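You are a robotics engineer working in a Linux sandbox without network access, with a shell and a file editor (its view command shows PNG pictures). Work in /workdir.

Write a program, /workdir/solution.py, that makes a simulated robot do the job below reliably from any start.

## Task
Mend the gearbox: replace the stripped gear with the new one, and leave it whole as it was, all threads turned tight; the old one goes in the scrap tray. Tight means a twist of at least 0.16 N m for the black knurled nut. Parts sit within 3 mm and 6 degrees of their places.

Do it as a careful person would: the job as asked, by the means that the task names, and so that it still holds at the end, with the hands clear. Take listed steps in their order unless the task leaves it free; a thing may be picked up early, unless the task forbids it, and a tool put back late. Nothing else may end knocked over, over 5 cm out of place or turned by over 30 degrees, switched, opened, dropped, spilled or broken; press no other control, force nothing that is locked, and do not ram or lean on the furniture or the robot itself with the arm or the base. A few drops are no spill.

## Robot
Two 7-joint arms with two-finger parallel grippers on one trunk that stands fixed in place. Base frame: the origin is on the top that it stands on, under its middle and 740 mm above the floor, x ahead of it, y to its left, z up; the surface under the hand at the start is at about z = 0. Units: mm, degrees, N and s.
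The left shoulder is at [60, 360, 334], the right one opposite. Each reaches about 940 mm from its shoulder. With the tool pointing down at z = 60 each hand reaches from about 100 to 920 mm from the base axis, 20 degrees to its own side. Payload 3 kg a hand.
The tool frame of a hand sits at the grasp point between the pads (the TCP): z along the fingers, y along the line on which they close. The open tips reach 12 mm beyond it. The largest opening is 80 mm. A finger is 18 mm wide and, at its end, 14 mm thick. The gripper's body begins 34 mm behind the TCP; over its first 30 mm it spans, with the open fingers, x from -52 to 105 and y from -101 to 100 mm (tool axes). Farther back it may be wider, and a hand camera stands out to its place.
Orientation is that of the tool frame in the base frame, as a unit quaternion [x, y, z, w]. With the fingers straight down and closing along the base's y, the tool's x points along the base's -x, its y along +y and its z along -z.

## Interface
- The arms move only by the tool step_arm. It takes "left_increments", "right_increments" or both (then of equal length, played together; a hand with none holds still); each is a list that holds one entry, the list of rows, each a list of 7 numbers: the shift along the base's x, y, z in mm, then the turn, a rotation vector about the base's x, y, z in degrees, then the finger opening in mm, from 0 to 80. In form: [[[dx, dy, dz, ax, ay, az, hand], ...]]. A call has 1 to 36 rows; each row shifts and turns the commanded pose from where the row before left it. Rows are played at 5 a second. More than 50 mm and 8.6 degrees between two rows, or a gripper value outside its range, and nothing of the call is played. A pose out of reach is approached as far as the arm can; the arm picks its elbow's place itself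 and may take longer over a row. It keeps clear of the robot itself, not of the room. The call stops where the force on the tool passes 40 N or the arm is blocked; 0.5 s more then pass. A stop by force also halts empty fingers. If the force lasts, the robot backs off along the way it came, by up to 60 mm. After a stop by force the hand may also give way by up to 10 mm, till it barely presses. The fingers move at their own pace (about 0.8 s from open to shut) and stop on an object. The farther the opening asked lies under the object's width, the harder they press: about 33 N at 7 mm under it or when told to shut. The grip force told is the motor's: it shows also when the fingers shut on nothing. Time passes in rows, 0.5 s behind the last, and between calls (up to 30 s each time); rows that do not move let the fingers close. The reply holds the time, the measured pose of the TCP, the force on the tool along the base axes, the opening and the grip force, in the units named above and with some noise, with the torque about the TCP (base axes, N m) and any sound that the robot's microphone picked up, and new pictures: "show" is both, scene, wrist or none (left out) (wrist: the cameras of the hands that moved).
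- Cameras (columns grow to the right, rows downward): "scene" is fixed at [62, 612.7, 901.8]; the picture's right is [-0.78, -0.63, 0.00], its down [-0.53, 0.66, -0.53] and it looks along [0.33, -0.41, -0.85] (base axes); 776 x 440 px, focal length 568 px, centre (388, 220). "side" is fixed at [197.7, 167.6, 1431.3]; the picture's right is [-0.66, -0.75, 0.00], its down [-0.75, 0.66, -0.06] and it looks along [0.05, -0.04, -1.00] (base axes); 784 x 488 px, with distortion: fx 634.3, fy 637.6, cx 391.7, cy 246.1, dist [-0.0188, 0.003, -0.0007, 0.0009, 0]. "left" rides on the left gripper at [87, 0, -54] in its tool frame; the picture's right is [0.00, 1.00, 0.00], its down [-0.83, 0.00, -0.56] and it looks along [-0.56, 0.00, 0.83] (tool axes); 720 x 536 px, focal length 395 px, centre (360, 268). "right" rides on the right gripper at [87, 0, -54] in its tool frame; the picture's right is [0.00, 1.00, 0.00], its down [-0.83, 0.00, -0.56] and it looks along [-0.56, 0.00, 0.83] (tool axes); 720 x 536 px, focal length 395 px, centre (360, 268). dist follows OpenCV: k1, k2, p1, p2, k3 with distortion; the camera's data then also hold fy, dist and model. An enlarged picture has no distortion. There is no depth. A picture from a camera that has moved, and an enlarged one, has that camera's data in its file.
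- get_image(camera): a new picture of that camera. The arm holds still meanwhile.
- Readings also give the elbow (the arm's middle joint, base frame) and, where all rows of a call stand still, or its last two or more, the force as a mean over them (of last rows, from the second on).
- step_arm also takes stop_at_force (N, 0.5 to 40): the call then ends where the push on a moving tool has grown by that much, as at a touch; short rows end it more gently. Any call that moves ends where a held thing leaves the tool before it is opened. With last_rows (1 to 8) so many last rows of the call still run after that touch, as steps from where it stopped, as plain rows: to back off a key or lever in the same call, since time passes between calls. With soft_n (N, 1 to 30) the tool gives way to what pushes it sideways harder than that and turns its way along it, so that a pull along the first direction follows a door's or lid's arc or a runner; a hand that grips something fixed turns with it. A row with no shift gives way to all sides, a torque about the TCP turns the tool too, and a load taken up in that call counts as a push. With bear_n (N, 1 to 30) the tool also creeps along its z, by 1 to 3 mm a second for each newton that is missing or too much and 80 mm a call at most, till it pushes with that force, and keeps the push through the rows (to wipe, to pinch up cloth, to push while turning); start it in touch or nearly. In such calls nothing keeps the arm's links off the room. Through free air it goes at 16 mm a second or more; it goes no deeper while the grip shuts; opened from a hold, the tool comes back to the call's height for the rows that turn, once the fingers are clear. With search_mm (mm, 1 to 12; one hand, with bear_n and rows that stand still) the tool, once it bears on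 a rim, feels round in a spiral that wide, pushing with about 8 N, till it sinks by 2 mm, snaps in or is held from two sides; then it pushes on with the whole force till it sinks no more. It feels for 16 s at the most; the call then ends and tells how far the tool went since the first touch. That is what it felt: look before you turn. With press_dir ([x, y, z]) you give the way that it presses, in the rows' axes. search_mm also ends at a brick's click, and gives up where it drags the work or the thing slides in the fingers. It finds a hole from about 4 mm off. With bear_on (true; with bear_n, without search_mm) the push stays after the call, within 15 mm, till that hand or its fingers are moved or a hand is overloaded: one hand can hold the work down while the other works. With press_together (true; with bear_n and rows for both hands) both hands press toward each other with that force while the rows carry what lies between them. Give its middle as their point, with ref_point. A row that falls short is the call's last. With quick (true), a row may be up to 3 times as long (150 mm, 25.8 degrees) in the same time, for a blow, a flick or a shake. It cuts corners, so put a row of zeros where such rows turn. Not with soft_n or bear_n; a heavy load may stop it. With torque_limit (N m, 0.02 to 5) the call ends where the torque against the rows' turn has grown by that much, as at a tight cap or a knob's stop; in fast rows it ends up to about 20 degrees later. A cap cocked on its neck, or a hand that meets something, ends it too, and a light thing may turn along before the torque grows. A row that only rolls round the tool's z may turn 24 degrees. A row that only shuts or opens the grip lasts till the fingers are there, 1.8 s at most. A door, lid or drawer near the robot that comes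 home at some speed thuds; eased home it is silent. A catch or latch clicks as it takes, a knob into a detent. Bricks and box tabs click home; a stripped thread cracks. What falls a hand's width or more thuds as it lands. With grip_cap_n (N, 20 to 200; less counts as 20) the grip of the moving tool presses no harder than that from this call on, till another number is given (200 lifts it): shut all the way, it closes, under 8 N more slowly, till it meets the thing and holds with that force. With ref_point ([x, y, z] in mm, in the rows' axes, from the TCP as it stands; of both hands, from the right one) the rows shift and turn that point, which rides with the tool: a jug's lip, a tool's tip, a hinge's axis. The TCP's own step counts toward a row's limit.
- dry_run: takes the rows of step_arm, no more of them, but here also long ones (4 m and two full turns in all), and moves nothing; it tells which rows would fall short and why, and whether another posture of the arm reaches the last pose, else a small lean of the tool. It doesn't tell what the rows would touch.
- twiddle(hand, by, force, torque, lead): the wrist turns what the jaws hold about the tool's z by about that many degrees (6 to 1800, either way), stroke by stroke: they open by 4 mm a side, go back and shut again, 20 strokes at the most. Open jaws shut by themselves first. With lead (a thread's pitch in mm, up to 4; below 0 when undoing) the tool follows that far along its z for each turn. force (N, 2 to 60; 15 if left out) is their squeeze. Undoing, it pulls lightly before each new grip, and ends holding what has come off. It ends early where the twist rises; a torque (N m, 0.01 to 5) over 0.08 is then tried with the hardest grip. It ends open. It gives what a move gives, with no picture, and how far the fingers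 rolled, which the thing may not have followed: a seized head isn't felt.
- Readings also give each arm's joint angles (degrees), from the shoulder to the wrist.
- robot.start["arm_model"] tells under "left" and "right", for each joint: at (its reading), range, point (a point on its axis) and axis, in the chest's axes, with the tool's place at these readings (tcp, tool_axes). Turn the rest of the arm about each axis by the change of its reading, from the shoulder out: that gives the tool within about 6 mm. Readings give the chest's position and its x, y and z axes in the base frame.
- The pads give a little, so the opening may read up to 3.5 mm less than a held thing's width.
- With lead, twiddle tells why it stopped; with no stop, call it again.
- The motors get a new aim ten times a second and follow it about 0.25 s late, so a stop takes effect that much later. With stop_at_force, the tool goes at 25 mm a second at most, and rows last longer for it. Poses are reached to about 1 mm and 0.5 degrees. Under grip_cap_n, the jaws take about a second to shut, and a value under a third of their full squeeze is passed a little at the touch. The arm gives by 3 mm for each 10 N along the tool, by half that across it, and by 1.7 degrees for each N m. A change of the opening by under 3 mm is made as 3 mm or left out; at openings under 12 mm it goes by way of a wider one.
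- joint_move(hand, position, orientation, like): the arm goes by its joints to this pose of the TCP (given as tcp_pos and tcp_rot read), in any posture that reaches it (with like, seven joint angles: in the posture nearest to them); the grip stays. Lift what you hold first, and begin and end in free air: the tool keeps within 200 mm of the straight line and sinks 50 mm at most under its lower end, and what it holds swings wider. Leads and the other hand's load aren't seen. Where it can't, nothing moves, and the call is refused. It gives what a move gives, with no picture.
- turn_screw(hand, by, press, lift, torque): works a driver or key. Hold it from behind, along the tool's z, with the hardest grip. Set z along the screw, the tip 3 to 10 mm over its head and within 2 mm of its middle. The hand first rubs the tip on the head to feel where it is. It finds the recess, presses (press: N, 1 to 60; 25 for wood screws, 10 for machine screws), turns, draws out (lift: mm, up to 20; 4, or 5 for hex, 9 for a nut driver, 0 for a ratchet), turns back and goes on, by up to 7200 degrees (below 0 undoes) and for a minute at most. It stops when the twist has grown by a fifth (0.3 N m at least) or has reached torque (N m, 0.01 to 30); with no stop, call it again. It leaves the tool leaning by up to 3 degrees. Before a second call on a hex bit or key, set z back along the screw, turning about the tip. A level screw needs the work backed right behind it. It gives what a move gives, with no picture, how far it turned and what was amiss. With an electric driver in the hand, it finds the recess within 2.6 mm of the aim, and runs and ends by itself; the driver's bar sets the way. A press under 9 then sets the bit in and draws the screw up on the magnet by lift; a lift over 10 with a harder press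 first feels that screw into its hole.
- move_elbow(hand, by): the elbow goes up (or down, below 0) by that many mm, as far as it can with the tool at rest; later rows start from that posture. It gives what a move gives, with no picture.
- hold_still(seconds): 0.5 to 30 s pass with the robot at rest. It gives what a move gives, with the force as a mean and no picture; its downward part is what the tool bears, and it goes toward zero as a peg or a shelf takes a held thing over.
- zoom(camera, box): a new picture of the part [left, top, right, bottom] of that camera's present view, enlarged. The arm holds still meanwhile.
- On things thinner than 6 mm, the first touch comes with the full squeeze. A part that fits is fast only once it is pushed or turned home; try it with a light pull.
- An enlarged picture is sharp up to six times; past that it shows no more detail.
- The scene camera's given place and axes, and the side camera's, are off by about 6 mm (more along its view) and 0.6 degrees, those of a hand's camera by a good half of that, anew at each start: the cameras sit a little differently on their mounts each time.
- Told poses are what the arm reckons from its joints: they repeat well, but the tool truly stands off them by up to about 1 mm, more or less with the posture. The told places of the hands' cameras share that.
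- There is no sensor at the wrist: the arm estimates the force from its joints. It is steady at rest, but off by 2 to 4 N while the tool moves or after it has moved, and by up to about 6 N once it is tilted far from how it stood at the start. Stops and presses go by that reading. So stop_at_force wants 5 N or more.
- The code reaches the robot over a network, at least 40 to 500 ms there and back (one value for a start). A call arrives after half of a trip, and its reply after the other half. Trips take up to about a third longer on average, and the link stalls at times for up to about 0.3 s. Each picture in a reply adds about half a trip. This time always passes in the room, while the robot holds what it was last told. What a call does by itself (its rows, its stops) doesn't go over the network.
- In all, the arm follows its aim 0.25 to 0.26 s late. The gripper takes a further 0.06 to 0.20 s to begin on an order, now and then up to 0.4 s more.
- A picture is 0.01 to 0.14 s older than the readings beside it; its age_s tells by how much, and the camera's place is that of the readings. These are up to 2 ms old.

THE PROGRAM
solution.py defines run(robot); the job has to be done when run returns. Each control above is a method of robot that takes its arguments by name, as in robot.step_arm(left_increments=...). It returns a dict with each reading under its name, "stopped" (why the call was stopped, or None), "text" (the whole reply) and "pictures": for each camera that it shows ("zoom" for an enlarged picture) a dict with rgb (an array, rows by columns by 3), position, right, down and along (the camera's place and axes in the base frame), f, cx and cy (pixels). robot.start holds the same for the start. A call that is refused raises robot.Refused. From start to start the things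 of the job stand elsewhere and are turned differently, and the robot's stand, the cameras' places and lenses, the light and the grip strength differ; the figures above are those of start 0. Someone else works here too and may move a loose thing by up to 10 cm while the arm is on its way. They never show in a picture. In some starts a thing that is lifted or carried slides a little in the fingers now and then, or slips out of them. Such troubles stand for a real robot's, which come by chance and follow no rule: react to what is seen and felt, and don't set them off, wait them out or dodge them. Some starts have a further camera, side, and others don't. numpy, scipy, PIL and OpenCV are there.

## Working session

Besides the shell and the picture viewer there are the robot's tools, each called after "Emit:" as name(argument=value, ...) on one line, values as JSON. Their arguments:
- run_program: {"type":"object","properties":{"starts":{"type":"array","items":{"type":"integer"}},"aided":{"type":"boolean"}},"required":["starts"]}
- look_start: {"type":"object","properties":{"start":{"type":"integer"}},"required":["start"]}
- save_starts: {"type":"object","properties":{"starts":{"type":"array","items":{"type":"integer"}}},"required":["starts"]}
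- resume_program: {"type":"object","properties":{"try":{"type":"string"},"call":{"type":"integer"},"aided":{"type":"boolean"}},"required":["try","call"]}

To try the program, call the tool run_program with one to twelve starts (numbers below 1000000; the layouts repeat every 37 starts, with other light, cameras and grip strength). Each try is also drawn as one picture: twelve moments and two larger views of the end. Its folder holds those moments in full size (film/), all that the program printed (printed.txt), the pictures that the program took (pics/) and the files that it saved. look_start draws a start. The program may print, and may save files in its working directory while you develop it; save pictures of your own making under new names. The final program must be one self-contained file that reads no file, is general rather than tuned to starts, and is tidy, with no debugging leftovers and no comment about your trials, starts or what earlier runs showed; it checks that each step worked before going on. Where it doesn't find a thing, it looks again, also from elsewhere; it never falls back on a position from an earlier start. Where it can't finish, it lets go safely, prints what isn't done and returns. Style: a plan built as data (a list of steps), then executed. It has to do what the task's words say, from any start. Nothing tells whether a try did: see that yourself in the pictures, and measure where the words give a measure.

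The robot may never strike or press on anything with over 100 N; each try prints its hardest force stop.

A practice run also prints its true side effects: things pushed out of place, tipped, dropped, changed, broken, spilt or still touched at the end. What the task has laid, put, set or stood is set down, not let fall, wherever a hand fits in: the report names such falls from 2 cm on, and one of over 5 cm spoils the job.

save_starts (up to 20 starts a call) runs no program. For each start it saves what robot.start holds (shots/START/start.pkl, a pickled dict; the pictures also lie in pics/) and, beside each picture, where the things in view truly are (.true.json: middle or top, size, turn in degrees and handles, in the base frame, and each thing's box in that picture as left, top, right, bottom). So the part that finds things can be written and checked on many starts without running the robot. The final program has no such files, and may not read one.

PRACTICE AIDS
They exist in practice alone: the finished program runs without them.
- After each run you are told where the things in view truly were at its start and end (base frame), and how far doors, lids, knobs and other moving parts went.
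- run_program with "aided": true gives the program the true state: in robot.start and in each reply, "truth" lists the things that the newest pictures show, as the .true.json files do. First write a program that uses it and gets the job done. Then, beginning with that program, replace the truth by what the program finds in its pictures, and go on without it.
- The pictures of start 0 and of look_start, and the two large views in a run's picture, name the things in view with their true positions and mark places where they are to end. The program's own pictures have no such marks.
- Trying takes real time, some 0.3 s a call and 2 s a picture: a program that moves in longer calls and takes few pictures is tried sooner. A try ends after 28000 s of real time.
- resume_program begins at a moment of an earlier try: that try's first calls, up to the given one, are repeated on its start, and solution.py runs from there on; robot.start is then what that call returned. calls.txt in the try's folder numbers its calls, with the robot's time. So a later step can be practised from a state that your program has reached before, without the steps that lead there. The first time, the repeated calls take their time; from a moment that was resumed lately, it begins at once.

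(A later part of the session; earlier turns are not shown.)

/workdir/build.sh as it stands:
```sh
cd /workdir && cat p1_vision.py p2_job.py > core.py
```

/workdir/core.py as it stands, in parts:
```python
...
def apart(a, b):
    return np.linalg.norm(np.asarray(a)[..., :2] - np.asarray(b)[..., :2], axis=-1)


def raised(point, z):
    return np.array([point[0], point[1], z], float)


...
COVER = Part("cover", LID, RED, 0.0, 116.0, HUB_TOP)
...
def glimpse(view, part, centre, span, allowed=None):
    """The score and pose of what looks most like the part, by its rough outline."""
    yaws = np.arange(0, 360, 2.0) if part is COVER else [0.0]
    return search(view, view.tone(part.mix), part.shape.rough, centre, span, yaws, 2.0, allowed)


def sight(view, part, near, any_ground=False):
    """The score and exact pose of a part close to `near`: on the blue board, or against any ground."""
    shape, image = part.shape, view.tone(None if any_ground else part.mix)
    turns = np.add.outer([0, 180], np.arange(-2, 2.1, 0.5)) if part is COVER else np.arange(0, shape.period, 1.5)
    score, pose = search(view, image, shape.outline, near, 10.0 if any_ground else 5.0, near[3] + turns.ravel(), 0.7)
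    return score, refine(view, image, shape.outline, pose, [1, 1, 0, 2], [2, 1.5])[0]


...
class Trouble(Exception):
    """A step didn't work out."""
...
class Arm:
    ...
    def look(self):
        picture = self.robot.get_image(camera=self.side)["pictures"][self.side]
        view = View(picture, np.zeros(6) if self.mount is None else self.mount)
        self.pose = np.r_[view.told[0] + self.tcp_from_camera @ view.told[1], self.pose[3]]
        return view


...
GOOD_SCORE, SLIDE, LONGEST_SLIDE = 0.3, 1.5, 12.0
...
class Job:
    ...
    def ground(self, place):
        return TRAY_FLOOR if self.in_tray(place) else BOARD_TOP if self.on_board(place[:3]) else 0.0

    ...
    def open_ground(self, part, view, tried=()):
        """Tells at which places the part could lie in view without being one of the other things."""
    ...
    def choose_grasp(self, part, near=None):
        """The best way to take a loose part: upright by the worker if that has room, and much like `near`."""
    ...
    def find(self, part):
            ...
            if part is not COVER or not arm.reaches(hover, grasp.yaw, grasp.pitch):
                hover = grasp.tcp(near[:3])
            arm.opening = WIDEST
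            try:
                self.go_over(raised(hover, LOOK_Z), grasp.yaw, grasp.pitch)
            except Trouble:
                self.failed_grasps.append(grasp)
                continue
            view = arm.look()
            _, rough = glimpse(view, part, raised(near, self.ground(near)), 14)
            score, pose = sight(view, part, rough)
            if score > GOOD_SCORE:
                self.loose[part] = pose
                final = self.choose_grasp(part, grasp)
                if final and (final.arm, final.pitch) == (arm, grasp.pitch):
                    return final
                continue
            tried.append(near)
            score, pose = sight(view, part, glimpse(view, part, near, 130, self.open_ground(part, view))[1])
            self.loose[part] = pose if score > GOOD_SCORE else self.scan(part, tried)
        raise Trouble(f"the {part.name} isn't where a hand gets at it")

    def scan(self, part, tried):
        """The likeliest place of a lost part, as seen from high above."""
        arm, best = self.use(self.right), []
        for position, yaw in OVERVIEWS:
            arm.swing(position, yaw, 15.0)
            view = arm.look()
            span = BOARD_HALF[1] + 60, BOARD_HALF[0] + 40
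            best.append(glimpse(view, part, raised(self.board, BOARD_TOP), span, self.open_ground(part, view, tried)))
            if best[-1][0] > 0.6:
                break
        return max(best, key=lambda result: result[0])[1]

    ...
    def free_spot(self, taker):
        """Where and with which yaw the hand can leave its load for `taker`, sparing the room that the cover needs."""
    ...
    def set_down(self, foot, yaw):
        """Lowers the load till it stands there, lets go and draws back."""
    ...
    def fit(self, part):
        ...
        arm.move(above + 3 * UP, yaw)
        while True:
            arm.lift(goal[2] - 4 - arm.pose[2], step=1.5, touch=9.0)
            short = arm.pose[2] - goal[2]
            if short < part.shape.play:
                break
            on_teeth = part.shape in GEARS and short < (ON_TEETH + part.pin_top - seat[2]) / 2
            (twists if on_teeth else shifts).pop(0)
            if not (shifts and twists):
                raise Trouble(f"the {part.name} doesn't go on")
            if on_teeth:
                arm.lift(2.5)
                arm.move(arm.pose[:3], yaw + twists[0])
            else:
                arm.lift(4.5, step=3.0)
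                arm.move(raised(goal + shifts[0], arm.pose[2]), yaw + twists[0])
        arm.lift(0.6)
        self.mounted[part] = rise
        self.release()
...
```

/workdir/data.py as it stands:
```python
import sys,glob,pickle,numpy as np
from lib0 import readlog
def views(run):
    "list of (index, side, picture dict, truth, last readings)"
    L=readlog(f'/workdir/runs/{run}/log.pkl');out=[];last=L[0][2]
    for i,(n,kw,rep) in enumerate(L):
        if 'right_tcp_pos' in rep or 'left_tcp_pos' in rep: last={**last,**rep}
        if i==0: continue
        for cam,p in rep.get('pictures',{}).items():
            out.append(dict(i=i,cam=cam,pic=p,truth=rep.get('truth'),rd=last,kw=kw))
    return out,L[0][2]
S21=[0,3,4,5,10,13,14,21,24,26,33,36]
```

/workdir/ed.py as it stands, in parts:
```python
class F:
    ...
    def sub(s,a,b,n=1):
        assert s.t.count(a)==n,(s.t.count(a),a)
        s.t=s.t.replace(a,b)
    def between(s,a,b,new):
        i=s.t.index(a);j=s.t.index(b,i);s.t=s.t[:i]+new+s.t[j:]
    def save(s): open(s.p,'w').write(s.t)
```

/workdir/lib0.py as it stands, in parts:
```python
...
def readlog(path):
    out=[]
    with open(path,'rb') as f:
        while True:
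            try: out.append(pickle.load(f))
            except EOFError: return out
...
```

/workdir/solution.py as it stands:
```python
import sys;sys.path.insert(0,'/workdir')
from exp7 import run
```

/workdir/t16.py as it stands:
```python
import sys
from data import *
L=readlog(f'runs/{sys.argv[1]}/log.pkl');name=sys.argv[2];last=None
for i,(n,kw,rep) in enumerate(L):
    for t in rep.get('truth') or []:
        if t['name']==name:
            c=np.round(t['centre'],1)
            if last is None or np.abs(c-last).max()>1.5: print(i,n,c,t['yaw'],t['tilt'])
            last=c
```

```bash
cd /workdir && cp p1_vision.py p1_v037.bak && cp p2_job.py p2_v037.bak && cat ed.py && awk '$1>=374 && $1<=388' runs/037_start125/trace.txt | cut -c1-230; awk '$1>=238 && $1<=252' runs/037_start131/trace.txt | cut -c1-200; python3 t16.py 037_start131 "new gear" | head -20
```

```text
class F:
    def __init__(s,p): s.p=p;s.t=open(p).read()
    def sub(s,a,b,n=1):
        assert s.t.count(a)==n,(s.t.count(a),a)
        s.t=s.t.replace(a,b)
    def between(s,a,b,new):
        i=s.t.index(a);j=s.t.index(b,i);s.t=s.t[:i]+new+s.t[j:]
    def save(s): open(s.p,'w').write(s.t)
 374  772.4      . l step [ -0.6  -0.2 -50.   -0.1] p [247.8, 46.3, 165.0] F [-0.2, -0.4, -0.5] Mz 0.25 op 80.0   
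 375  772.4      glimpse green gear [248.3  46.4  12. ] 14 -> (0.86, [246.3  46.4  12.    0. ])
 375  772.4      sight green gear [246.3  46.4  12.    0. ] -> (0.63, [247.9  45.9  12.   15.4])
 375  772.4      choose_grasp green gear <left y-21 p-15 h21.5/0>
 375  772.4      choose_grasp  -> <left y-17 p-15 h21.5/0>
 375  772.4     find  -> <left y-17 p-15 h21.5/0>
 375  772.4     close_on green gear [247.9  45.9  12.   15.4] <left y-17 p-15 h21.5/0>
 376  774.1      . l step [-0.  -0.6  0.   3.9] p [247.6, 46.2, 165.0] F [0.0, -1.2, 0.5] Mz 0.26 op 28.0   
 377  779.7      . l step [   0.3   -0.3 -115.     0. ] 11.0 p [247.6, 45.6, 49.8] F [-0.9, 0.6, -0.2] Mz 0.27 op 28.0   
 378  782.1      . l step [  0.3   0.3 -14.4   0.3] 8.0 p [247.5, 46.1, 35.7] F [-0.9, 0.2, 1.1] Mz 0.2 op 28.0   
 379  783.3      . l step [0. 0. 0. 0.] p [247.5, 46.1, 35.7] F [-1.1, 0.2, 1.0] Mz 0.2 op 16.0   
 380  785.1     . l step [  0.    0.  149.3   0. ] p [248.2, 46.3, 185.6] F [-1.6, 0.8, 1.7] Mz 0.12 op 16.0   
 380  785.1    free_spot left
 380  785.1    free_spot  -> ([354. 442.  12.], 195.00)
 380  785.1    set_down [354. 442.  12.] 195.00
 381  789.8     . l step [ 106.2  395.8   -0.6 -148.7] p [274.9, 140.5, 185.3] F [-1.1, -0.7, -0.2] Mz 0.24 op 16.0   left hand out of reach, approached as far as the arm can: row 5 (row 5: joint 4 at its end (1 is at the shoulder
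 381  789.8     TROUBLE in set_down : the left arm doesn't reach that far
 381  789.8  recover 
 381  789.8  fit green gear
 381  789.8   take_upright green gear left
 381  789.8    take green gear
 381  789.8    free_spot left
 381  789.8    free_spot  -> ([314. 194.  12.], 240.00)
 381  789.8    set_down [314. 194.  12.] 240.00
 382  792.7     . l step [ 39.3  53.9  -0.3 -67.6] p [314.4, 195.4, 185.2] F [-2.2, -0.8, 1.4] Mz 0.25 op 16.0   
 383  799.3     . l step [  -0.2   -1.  -140.5    0. ] 11.0 p [314.5, 195.0, 46.0] F [-1.1, 1.9, 1.0] Mz 0.21 op 16.0   
 384  802.6     . l step [ -0.3  -0.6 -19.3   0. ] 7.0 p [314.0, 195.1, 35.6] F [-0.6, 0.9, 3.6] Mz 0.33 op 16.0  ose now lies on the row's line, as far along as the tool got 
 385  803.6     . l step [0.  0.  1.2 0. ] p [313.9, 195.1, 36.7] F [-0.1, 0.5, 1.9] Mz 0.31 op 16.0   
 385  803.6     release 
 386  804.9      . l step [0. 0. 0. 0.] p [314.0, 195.1, 36.7] F [0.0, 0.3, 2.5] Mz 0.29 op 24.0   
 387  806.7     . l step [  0.    0.  148.3   0. ] p [313.6, 194.9, 185.4] F [-1.0, -0.2, 0.8] Mz 0.07 op 24.0   
 387  806.7    take green gear
 387  806.7     find green gear
 387  806.7      choose_grasp green gear
 387  806.7      choose_grasp  -> <left y-52 p0 h13/0>
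 388  808.3      . l step [ 0.   0.  29.6  0. ] p [313.6, 195.2, 214.7] F [-2.6, -2.1, -0.1] Mz 0.19 op 79.6   
 238  498.3    . r step [ 0.  0. 30.  0.] p [392.4, -142.4, 214.9] F [-0.3, 0.1, 0.1] Mz -0.01 op 80.0   
 239  501.6    . r join  p [234.6, 157.4, 214.7] F [0.8, -0.1, -0.1] Mz 0.02 op 80.0 [ 76   8  -4 126   1  45  87]  
 240  502.9    . r step [  0.   -0.3 -49.7  -0. ] p [234.2, 156.5, 165.5] F [0.2, -0.9, -0.1] Mz 0.06 op 80.0   
 241  502.9    glimpse new gear [228. 134.  12.] 14 -> (0.74, [216. 146.  12.   0.])
 241  502.9    sight new gear [216. 146.  12.   0.] -> (0.69, [215.9 144.7  12.    5.7])
 241  502.9    choose_grasp new gear <right y-16 p0 h23.5/0>
 241  502.9    choose_grasp  -> <right y6 p0 h23.5/0>
 241  502.9   find  -> <right y6 p0 h23.5/0>
 241  502.9   close_on new gear [215.9 144.7  12.    5.7] <right y6 p0 h23.5/0>
 242  505.1    . r step [-18.1 -11.7   0.   21.7] p [216.7, 145.1, 165.3] F [0.5, -0.6, -0.7] Mz -0.08 op 28.4   
 243  510.7    . r step [  -0.8   -0.4 -115.3    0. ] 11.0 p [216.4, 144.9, 50.2] F [1.0, -0.8, 0.8] Mz 0.11 op 28.4   
 244  513.1    . r step [ -0.5  -0.2 -14.7   0.1] 8.0 p [215.9, 145.1, 40.4] F [-0.1, -0.6, 1.7] Mz 0.04 op 28.4  ose now lies on the row's line, as far along as the tool got 
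 245  514.2    . r step [0.  0.  0.8 0. ] p [216.4, 145.2, 41.2] F [0.9, -0.1, 1.0] Mz 0.03 op 28.4   
 246  515.6    . r step [0. 0. 0. 0.] p [216.4, 145.4, 42.6] F [-1.1, -0.9, 4.6] Mz -0.01 op 0.0   
 246  515.6    TROUBLE in close_on : the fingers missed the new gear
 246  515.6  recover 
 247  517.5   . r step [  0.    0.  142.4   0. ] p [216.1, 145.0, 183.8] F [-0.4, 0.3, -0.6] Mz -0.04 op 0.0   
 247  517.5   locate new gear
 247  517.5    scan new gear ()
 248  518.7     . r step [ 0.   0.  31.2  0. ] p [216.3, 145.3, 214.7] F [0.2, -0.3, -0.3] Mz -0.01 op 0.0   
 249  520.8     . r join  p [329.7, 49.7, 519.6] F [0.3, -1.9, 0.5] Mz -0.16 op 0.0 [ 72  -6 -19  97  10  98  54]  
 250  520.8     glimpse new gear [326. 154.  12.] (200.00, 410.00) -> (0.72, [216. 146.  12.   0.])
 250  520.8    scan  -> [216. 146.  12.   0.]
 250  520.8  fit new gear
 250  520.8   take_upright new gear right
 250  520.8    take new gear
 250  520.8     find new gear
 250  520.8      choose_grasp new gear
 250  520.8      choose_grasp  -> <right y0 p15 h23.5/0>
 251  523.7      . r join  p [215.4, 145.9, 215.3] F [0.1, -1.1, 0.2] Mz 0.0 op 0.0 [ 57   9  12 126  16  52  59]  
 252  524.9      . r step [  0.6   0.1 -50.3   0. ] p [216.3, 145.6, 164.7] F [0.4, -0.4, 0.0] Mz 0.08 op 80.0   
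0 start [221. 134.  21.] -141.0 0
166 step_arm [215. 145.  21.] -138.0 0
258 step_arm [215. 144. 167.] -138.0 0
259 step_arm [319. 363. 168.] -172.0 0
260 step_arm [319. 363.  31.] -172.0 0
261 step_arm [319. 362.  21.] -172.0 0
274 step_arm [320. 362. 180.] -172.0 0
275 step_arm [333.  56. 181.] 153.0 0
277 step_arm [340. 115. 181.] 154.0 0
278 step_arm [341. 114. 139.] 154.0 0
279 step_arm [342. 114. 135.] 154.0 0
280 step_arm [342. 115. 130.] 154.0 0
281 step_arm [342. 115. 134.] 154.0 0
282 step_arm [341. 113. 134.] 154.0 0
283 step_arm [341. 114. 129.] 154.0 0
284 step_arm [341. 113. 133.] 154.0 0
285 step_arm [341. 115. 133.] 154.0 0
286 step_arm [341. 116. 130.] 154.0 1
287 step_arm [341. 116. 134.] 154.0 1
288 step_arm [340. 114. 134.] 154.0 1
```

```bash
cd /workdir && cat exp7.py; awk '$1>=160 && $1<=170' runs/037_start131/trace.txt | cut -c1-200; grep -n "new gear" runs/037_start131/trace.txt | head -8 | cut -c1-200; python3 - <<'E'
from data import *
L=readlog('runs/037_start131/log.pkl')
for i in (0,165,166,167,241,244,246):
    print(i,[(t['name'],t['centre'],t['tilt']) for t in L[i][2].get('truth') or [] if 'new' in t['name'] or 'nut' in t['name'] or 'cover' in t['name']])
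print(L[244][2]['text'][:600])
E
```

```text
# stress test: each part is first put in a tight place by a random makeshift grasp
import numpy as np,core,dev
from core import *
def entry(L):
    J=Job(L);g=np.random.default_rng(int(abs(L.start['right_tcp_pos'][0])*10+abs(L.start['left_tcp_pos'][1])*100))
    def stress(part):
        kind=g.choice(['aside','aside','roll','near'])
        for n in range(4000):
            p=J.loose[part];sh=part.shape;arm=g.choice([J.worker]*3+[J.other(J.worker)]);pitch=float(g.choice([0,-25,-25,-15,15,28,40,50,50]));hold=sh.makeshifts[g.integers(len(sh.makeshifts))]
            yaw=p[3]+sh.hold_phase+hold.yaw_step*g.integers(360/hold.yaw_step);G=Grasp(arm,arm.unwrapped(yaw,p),pitch,hold)
            w=G.tcp(p[:3])+210*backward(yaw,pitch);ro=arm.roll(w,yaw)
            if n<3000 and not {'aside':hold.aside or part is COVER and abs(ro)>146,'roll':abs(ro)>148,'near':apart(w,arm.shoulder)<300 or apart(w,J.other(arm).shoulder)<245}[kind]: continue
            if arm.reaches(G.tcp(p[:3]),yaw,pitch) and J.clearance(part,p[:3],G)>4: break
        else: return
        real=J.choose_grasp;print('%d %s %s %s p%d roll%d aside%d own%d oth%d'%(L.n,kind,part.name[:5],arm.side[0],pitch,ro,hold.aside,apart(w,arm.shoulder),apart(w,J.other(arm).shoulder)),end=' ')
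        def forced(part,near=None):
            q=J.loose[part]
            if apart(q,p)>15 or len(J.failed_grasps)>1: return real(part,near)
            return replace(G,yaw=G.yaw+wrap(q[3]+sh.hold_phase-G.yaw,G.hold.yaw_step))
        J.choose_grasp=forced
        try: J.take(part)
        finally: del J.choose_grasp
        G=J.grasp;arm=G.arm
        for _ in range(6000):
            f=placed([g.uniform(-200,200),g.uniform(-140,140),12],J.gearbox);y=G.yaw+g.uniform(-70,70);H=replace(G,yaw=y)
            B=Block(f,y if part is COVER else J.gearbox[3],sh.half)
            gaps=[B.gap(Block(J.gearbox[:3],J.gearbox[3],PLATE_HALF)),B.gap(Block(J.tray[:3],J.tray[3],TRAY_HALF))]+[B.gap(Block(q[:3],q[3],o.shape.half))-8 for o,q in J.loose.items()]
            cs=np.array([f+turned([a*sh.half[0],b*sh.half[1],0],B.yaw) for a in(-1,1) for b in(-1,1)])
            if min(gaps)>3 and gaps[0]<30 and J.board_gap(cs).max()<-3 and arm.reaches(H.tcp(f),y,G.pitch) and -1<J.clearance(part,f,H)<5: break
        else: f,y=J.free_spot(J.worker);gaps=[99];H=replace(G,yaw=y)
        print('gap%d'%gaps[0])
        J.set_down(f,y)
    J.stress=stress
    plan=PLAN[:10]
    for part in NEW_GEAR,GREEN_GEAR,YELLOW_GEAR,COVER,MOTOR_NUT,OUTPUT_NUT: plan+=[('stress',part),('fit',part)]
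    for step in plan:
        try:
            if step[0]=='stress':
                try: stress(step[1])
                except Trouble as e: print('stress:',e);J.recover()
            else: J.attempt(*step)
        except Trouble as e: print('STOP',describe(step),e);break
    J.withdraw()
def run(robot): dev.main(robot,entry)
 160  338.3     . r step [ -0.7   0.3 -14.7  -0.1] 8.0 p [339.2, 98.9, 129.7] F [-0.6, 0.3, 0.8] Mz 0.17 op 61.6   
 161  340.4     . r step [0. 0. 0. 0.] p [338.7, 99.1, 129.7] F [-1.4, 0.7, 0.2] Mz 0.1 op 45.2   
 162  340.4     sight cover [339.7  98.6 115.7 261.7] True -> (0.53, [339.6  99.5 115.7 261.7])
 162  340.4    draw_off cover
 163  343.4     . r step [ 0.   0.  22.3  0. ] 9.0 p [338.9, 99.5, 152.0] F [-0.3, 0.1, -0.8] Mz -0.07 op 45.2   
 163  343.4    draw_off  -> True
 164  344.7    . r step [ 0.  0. 33.  0.] p [338.9, 99.2, 184.9] F [0.0, -0.2, -2.0] Mz -0.04 op 45.2   
 164  344.7   free_spot right
 164  344.7   free_spot  -> ([361.6 323.   12. ], 121.50)
 164  344.7   set_down [361.6 323.   12. ] 121.50
 165  346.2    . r step [ 23.  223.3   0.1  40. ] p [348.7, 194.6, 184.3] F [0.1, 1.0, 0.5] Mz 0.06 op 0.0  ng left the tool; the commanded pose is now the measured one 
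 165  346.2    TROUBLE in set_down : stopped in row 4 (right hand): the held thing left the tool; the commanded pose is now the measured one
 165  346.2  recover 
 165  346.2   locate cover
 165  346.2    scan cover ()
 166  347.4     . r step [ 0.   0.  30.7  0. ] p [348.8, 194.4, 215.0] F [0.3, -0.4, -0.3] Mz -0.03 op 0.0   
 167  350.2     . r join  p [330.1, 49.8, 520.2] F [0.0, -1.1, 0.1] Mz -0.03 op 0.0 [ 72  -6 -19  97  10  98  54]  
 168  350.2     glimpse cover [326. 154.  12.] (200.00, 410.00) -> (0.70, [256. 172.  12. 262.])
 168  350.2    scan  -> [256. 172.  12. 262.]
 168  350.2  put_aside cover
 168  350.2  put_aside yellow gear
 168  350.2   take yellow gear
 168  350.2    look_at_gearbox 
 169  354.4     . r join  p [333.0, 55.1, 215.2] F [0.3, -0.5, 0.8] Mz 0.07 op 0.0 [ 70   1 -14 136   0  43 -25]  
 170  355.7     . r step [ -0.3  -0.  -30.2  -0. ] p [332.0, 55.2, 184.6] F [0.3, -0.9, 0.7] Mz 0.16 op 0.0   
5:   3    4.5    glimpse new gear [326. 154.  12.] (200.00, 410.00) -> (0.83, [228. 134.  12.   0.])
7:   3    4.5  bring_within_reach new gear
8:   3    4.5   choose_grasp new gear
363: 237  497.3  take new gear
364: 237  497.3   find new gear
368: 241  502.9    glimpse new gear [228. 134.  12.] 14 -> (0.74, [216. 146.  12.   0.])
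369: 241  502.9    sight new gear [216. 146.  12.   0.] -> (0.69, [215.9 144.7  12.    5.7])
370: 241  502.9    choose_grasp new gear <right y-16 p0 h23.5/0>
0 [('new gear', [221.0, 134.0, 21.0], 0), ('clear gear cover', [338.0, 100.0, 120.0], 0), ('black knurled nut', [350.0, 182.0, 132.0], 0), ('black knurled nut', [326.0, 18.0, 132.0], 0)]
165 [('new gear', [221.0, 134.0, 21.0], 0), ('clear gear cover', [311.0, 151.0, 91.0], 37), ('black knurled nut', [210.0, -26.0, 20.0], 0), ('black knurled nut', [276.0, -72.0, 20.0], 0)]
166 [('new gear', [215.0, 145.0, 21.0], 0), ('clear gear cover', [256.0, 172.0, 21.0], 13), ('black knurled nut', [210.0, -26.0, 20.0], 0), ('black knurled nut', [276.0, -72.0, 20.0], 0)]
167 [('new gear', [215.0, 145.0, 21.0], 0), ('clear gear cover', [256.0, 172.0, 21.0], 13), ('black knurled nut', [210.0, -26.0, 20.0], 0), ('black knurled nut', [276.0, -72.0, 20.0], 0)]
241 [('new gear', [215.0, 145.0, 21.0], 0), ('clear gear cover', [256.0, 172.0, 21.0], 13), ('black knurled nut', [210.0, -26.0, 20.0], 0), ('black knurled nut', [276.0, -72.0, 20.0], 0)]
244 [('new gear', [215.0, 145.0, 21.0], 1), ('clear gear cover', [257.0, 172.0, 24.0], 1), ('black knurled nut', [210.0, -26.0, 20.0], 0), ('black knurled nut', [276.0, -72.0, 20.0], 0)]
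246 [('new gear', [215.0, 145.0, 21.0], 0), ('clear gear cover', [259.0, 176.0, 21.0], 13), ('black knurled nut', [210.0, -26.0, 20.0], 0), ('black knurled nut', [276.0, -72.0, 20.0], 0)]
t: 513.1
left_tcp_pos: [380.2, 600.1, 450.2]
left_tcp_rot: [0.0, 1.0, 0.0, 0.0]
left_ft_force: [0.1, 0.3, 0.7]
left_moment: [-0.08, -0.06, 0.04]
left_opening: 80.0
left_gripper_force: 0.0
left_joint angles: [-35.3, -28.9, -1.2, 130.0, -0.6, 78.9, -36.3]
left_elbow: [-7.0, 315.0, 651.2]
right_tcp_pos: [215.9, 145.1, 40.4]
right_tcp_rot: [-0.049, 0.999, -0.001, 0.0]
right_ft_force: [-0.1, -0.6, 1.7]
right_moment: [0.06, -0.01, 0.04]
right_opening: 28.4
right_gripper_force: 0.1
right_joint angles: [76.6, 28.2, -3.3, 130.0, 4.0, 22.0, 64.4]
right_elbow: [116.1, -145.0, 572.9]
right joints allow a 
```

```bash
cd /workdir && cat > e60.py <<'E'
from ed import F
f=F('p2_job.py')
f.between('''            view = arm.look()
            _, rough = glimpse(''','''        raise Trouble(f"the {part.name} isn't where a hand gets at it")''','''            pose = self.make_out(part, arm.look(), raised(near, self.ground(near)))
            if pose is None:
                tried.append(near)
                self.failed_grasps.append(grasp)
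                self.loose[part] = self.scan(part, tried)
                continue
            self.loose[part] = pose
            final = self.choose_grasp(part, grasp)
            if final and (final.arm, final.pitch) == (arm, grasp.pitch) and apart(pose, near) < 25:
                return final
''')
f.sub('''    def scan(self, part, tried):''','''    def make_out(self, part, view, near):
        """The part's pose where it was, else round about, or None."""
        searches = [(130, self.open_ground(part, view))]
        # The cover's row of holes also fits when shifted, so for it all places are compared at once.
        for span, allowed in searches if part is COVER else [(14, None)] + searches:
            score, pose = sight(view, part, glimpse(view, part, near, span, allowed)[1])
            if score > GOOD_SCORE:
                return pose
        return None

    def scan(self, part, tried):''')
f.sub('''            if not (shifts and twists):
                raise Trouble''','''            if not (shifts and twists):
                self.set_down(*self.free_spot(arm))
                raise Trouble''')
f.save()
E
python3 e60.py && sh build.sh && sed -n '/def find/,/def close_on/p' core.py && cat dev.py
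```

```text
    def find(self, part):
        """Hovers over a loose part and measures it. Returns the grasp that the hand is set for."""
        tried = []
        for _ in range(10):
            grasp, near = self.choose_grasp(part), self.loose[part]
            if grasp is None:
                tried.append(near)
                self.loose[part] = self.scan(part, tried)
                continue
            arm, hover = self.use(grasp.arm), near[:3] + turned([grasp.pitch - 30, 0, 0], grasp.yaw)
            if part is not COVER or not arm.reaches(hover, grasp.yaw, grasp.pitch):
                hover = grasp.tcp(near[:3])
            arm.opening = WIDEST
            try:
                self.go_over(raised(hover, LOOK_Z), grasp.yaw, grasp.pitch)
            except Trouble:
                self.failed_grasps.append(grasp)
                continue
            pose = self.make_out(part, arm.look(), raised(near, self.ground(near)))
            if pose is None:
                tried.append(near)
                self.failed_grasps.append(grasp)
                self.loose[part] = self.scan(part, tried)
                continue
            self.loose[part] = pose
            final = self.choose_grasp(part, grasp)
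            if final and (final.arm, final.pitch) == (arm, grasp.pitch) and apart(pose, near) < 25:
                return final
        raise Trouble(f"the {part.name} isn't where a hand gets at it")

    def make_out(self, part, view, near):
        """The part's pose where it was, else round about, or None."""
        searches = [(130, self.open_ground(part, view))]
        # The cover's row of holes also fits when shifted, so for it all places are compared at once.
        for span, allowed in searches if part is COVER else [(14, None)] + searches:
            score, pose = sight(view, part, glimpse(view, part, near, span, allowed)[1])
            if score > GOOD_SCORE:
                return pose
        return None

    def scan(self, part, tried):
        """The likeliest place of a lost part, as seen from high above."""
        arm, best = self.use(self.right), []
        for position, yaw in OVERVIEWS:
            arm.swing(position, yaw, 15.0)
            view = arm.look()
            span = BOARD_HALF[1] + 60, BOARD_HALF[0] + 40
            best.append(glimpse(view, part, raised(self.board, BOARD_TOP), span, self.open_ground(part, view, tried)))
            if best[-1][0] > 0.6:
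                break
        return max(best, key=lambda result: result[0])[1]

    def close_on(self, part, pose, grasp):
# development wrapper: logs every reply (log.pkl) and traces the program (trace.txt)
import sys,time,functools,traceback,pickle
sys.path.insert(0,'/workdir')
import numpy as np
from lib0 import Log,extra
np.set_printoptions(precision=1,suppress=True,linewidth=200)
class TLog(Log):
    def __init__(s,robot):
        super().__init__(robot);s.t=robot.start['t'];s.tr=open('trace.txt','w');s.depth=0;s.truth=None
    def say(s,*a): print('%4d %6.1f'%(s.n,s.t),' '*s.depth,*a,file=s.tr,flush=True)
    def __getattr__(s,name):
        def call(**kw):
            try: rep=getattr(s.r,name)(**kw)
            except s.Refused as e: s.say('REFUSED',name,kw.get('position'),e);raise
            s.n+=1;pickle.dump((name,kw,rep),s.f);s.f.flush();s.t=rep.get('t',s.t)
            if rep.get('truth'): s.truth=rep['truth']
            if name!='get_image':
                h=kw.get('hand') or ('left' if 'left_increments' in kw else 'right')
                rows=kw.get(h+'_increments');d=np.sum(rows[0],0)[[0,1,2,5]] if rows else ''
                lim={k:v for k,v in kw.items() if k in('stop_at_force','torque_limit','bear_n')}
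                s.say('.',h[0],name[:4],d,*lim.values(),'p',rep[h+'_tcp_pos'],'F',rep[h+'_ft_force'],'Mz',rep[h+'_moment'][2],'op',rep[h+'_opening'],
                      np.array(rep[h+'_joint angles']).round().astype(int) if name=='joint_move' else '',(rep['stopped'] or '')[-60:],extra(rep)[:200])
            return rep
        return call
def show(v,core):
    if isinstance(v,core.Part): return v.name
    if isinstance(v,core.Arm): return v.side
    if isinstance(v,core.Grasp): return '<%s y%.0f p%.0f h%g/%g>'%(v.arm.side,v.yaw,v.pitch,v.hold.height,v.hold.ahead)
    if isinstance(v,(tuple,list)): return '('+', '.join(show(x,core) for x in v)+')'
    if isinstance(v,np.ndarray): return str(v) if v.size<12 else '..'
    if isinstance(v,float): return '%.2f'%v
    if isinstance(v,(int,str,bool,np.bool_)) or v is None: return str(v)
    return '..'
QUIET={'on_board','board_gap','obstacles','clearance','stud_reach','heading','other','use','open_ground','seat_twist','strain','best_spot','go_over','attempt','tray_spot','in_tray','ground','has_slipped','see_load','turn_nut'}
def instrument(core,robot):
    L=TLog(robot)
    def wrapf(f,name,method):
        @functools.wraps(f)
        def g(*a,**k):
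            args=' '.join(show(x,core) for x in a[1:] if show(x,core)!='..')
            if method: L.say(name,args)
            L.depth+=1
            try: r=f(*a,**k)
            except core.Trouble as e:
                if not getattr(e,'told',0): L.say('TROUBLE in',name,':',e);e.told=1;print('%d t%.0f %s: %s'%(L.n,L.t,name,str(e)[:70]))
                raise
            finally: L.depth-=1
            if r is not None or not method: L.say(name,'' if method else args,'->',show(r,core))
            return r
        return g
    for n,f in list(vars(core.Job).items()):
        if callable(f) and not n.startswith('_') and n not in QUIET and not isinstance(f,staticmethod): setattr(core.Job,n,wrapf(f,n,True))
    for n in('sight_gearbox','fit_mount','glimpse','sight'): setattr(core,n,wrapf(getattr(core,n),n,False))
    return L
def main(robot,entry=None):
    import core,shutil
    shutil.copy('/workdir/core.py','core_used.txt')
    L=instrument(core,robot);t=time.time()
    try: (entry or core.run)(L)
    except Exception: L.say(traceback.format_exc());print(traceback.format_exc()[-600:])
    print('real %.0f s'%(time.time()-t))
```

```bash
cd /workdir && printf "import sys;sys.path.insert(0,'/workdir')\nfrom dev import main as run\n" > solution.py && timeout 550 python3 t8.py 2>&1 | tail -8
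```

```text
29 r l h21 p40 y-20 c20 st47 c26 126/r386/c28 122/r621/c25 237/r702/c17 111/r449/c24 170/r547/c23 tray 9 9 | 30 23 17 17 26 28 3.0s
30 r r h13 p0 y28 c55 128/r364/c24 119/r599/c24 239/r709/c28 123/r435/c27 163/r502/c30 tray 9 9 | 22 20 27 28 24 24 2.3s
31 l l h21 p28 y18 c17 st429 c29 128/r659/c28 250/r390/c24 202/r373/c33 219/r311/c29 163/r571/c22 tray 6 9 | 13 20 28 33 24 28 3.0s
32 r r h13 p0 y-65 c26 97/r424/c25 287/r452/c27 197/r391/c29 210/r716/c24 222/r357/c24 tray 9 9 | 26 24 24 29 27 24 2.3s
33 l l h21 p40 y18 c23 st254 c22 144/r491/c29 269/r361/c26 216/r366/c30 127/r569/c26 329/r302/c22 tray 9 9 | 26 22 14 30 26 29 2.8s
34 r r h13 p0 y-52 c27 97/r402/c27 107/r710/c30 194/r358/c36 172/r593/c30 222/r752/c19 tray 9 9 | 23 19 30 36 30 27 2.3s
35 r l h21 p28 y12 c21 st277 c26 160/r531/c27 99/r748/c24 202/r399/c25 162/r606/c26 285/r336/c24 tray 9 9 | 24 24 18 33 24 27 3.2s
36 r l h21 p40 y-19 c27 st449 c26 142/r461/c25 194/r513/c15 207/r706/c25 131/r566/c26 217/r413/c16 tray 9 9 | 21 17 26 25 15 23 2.9s
```

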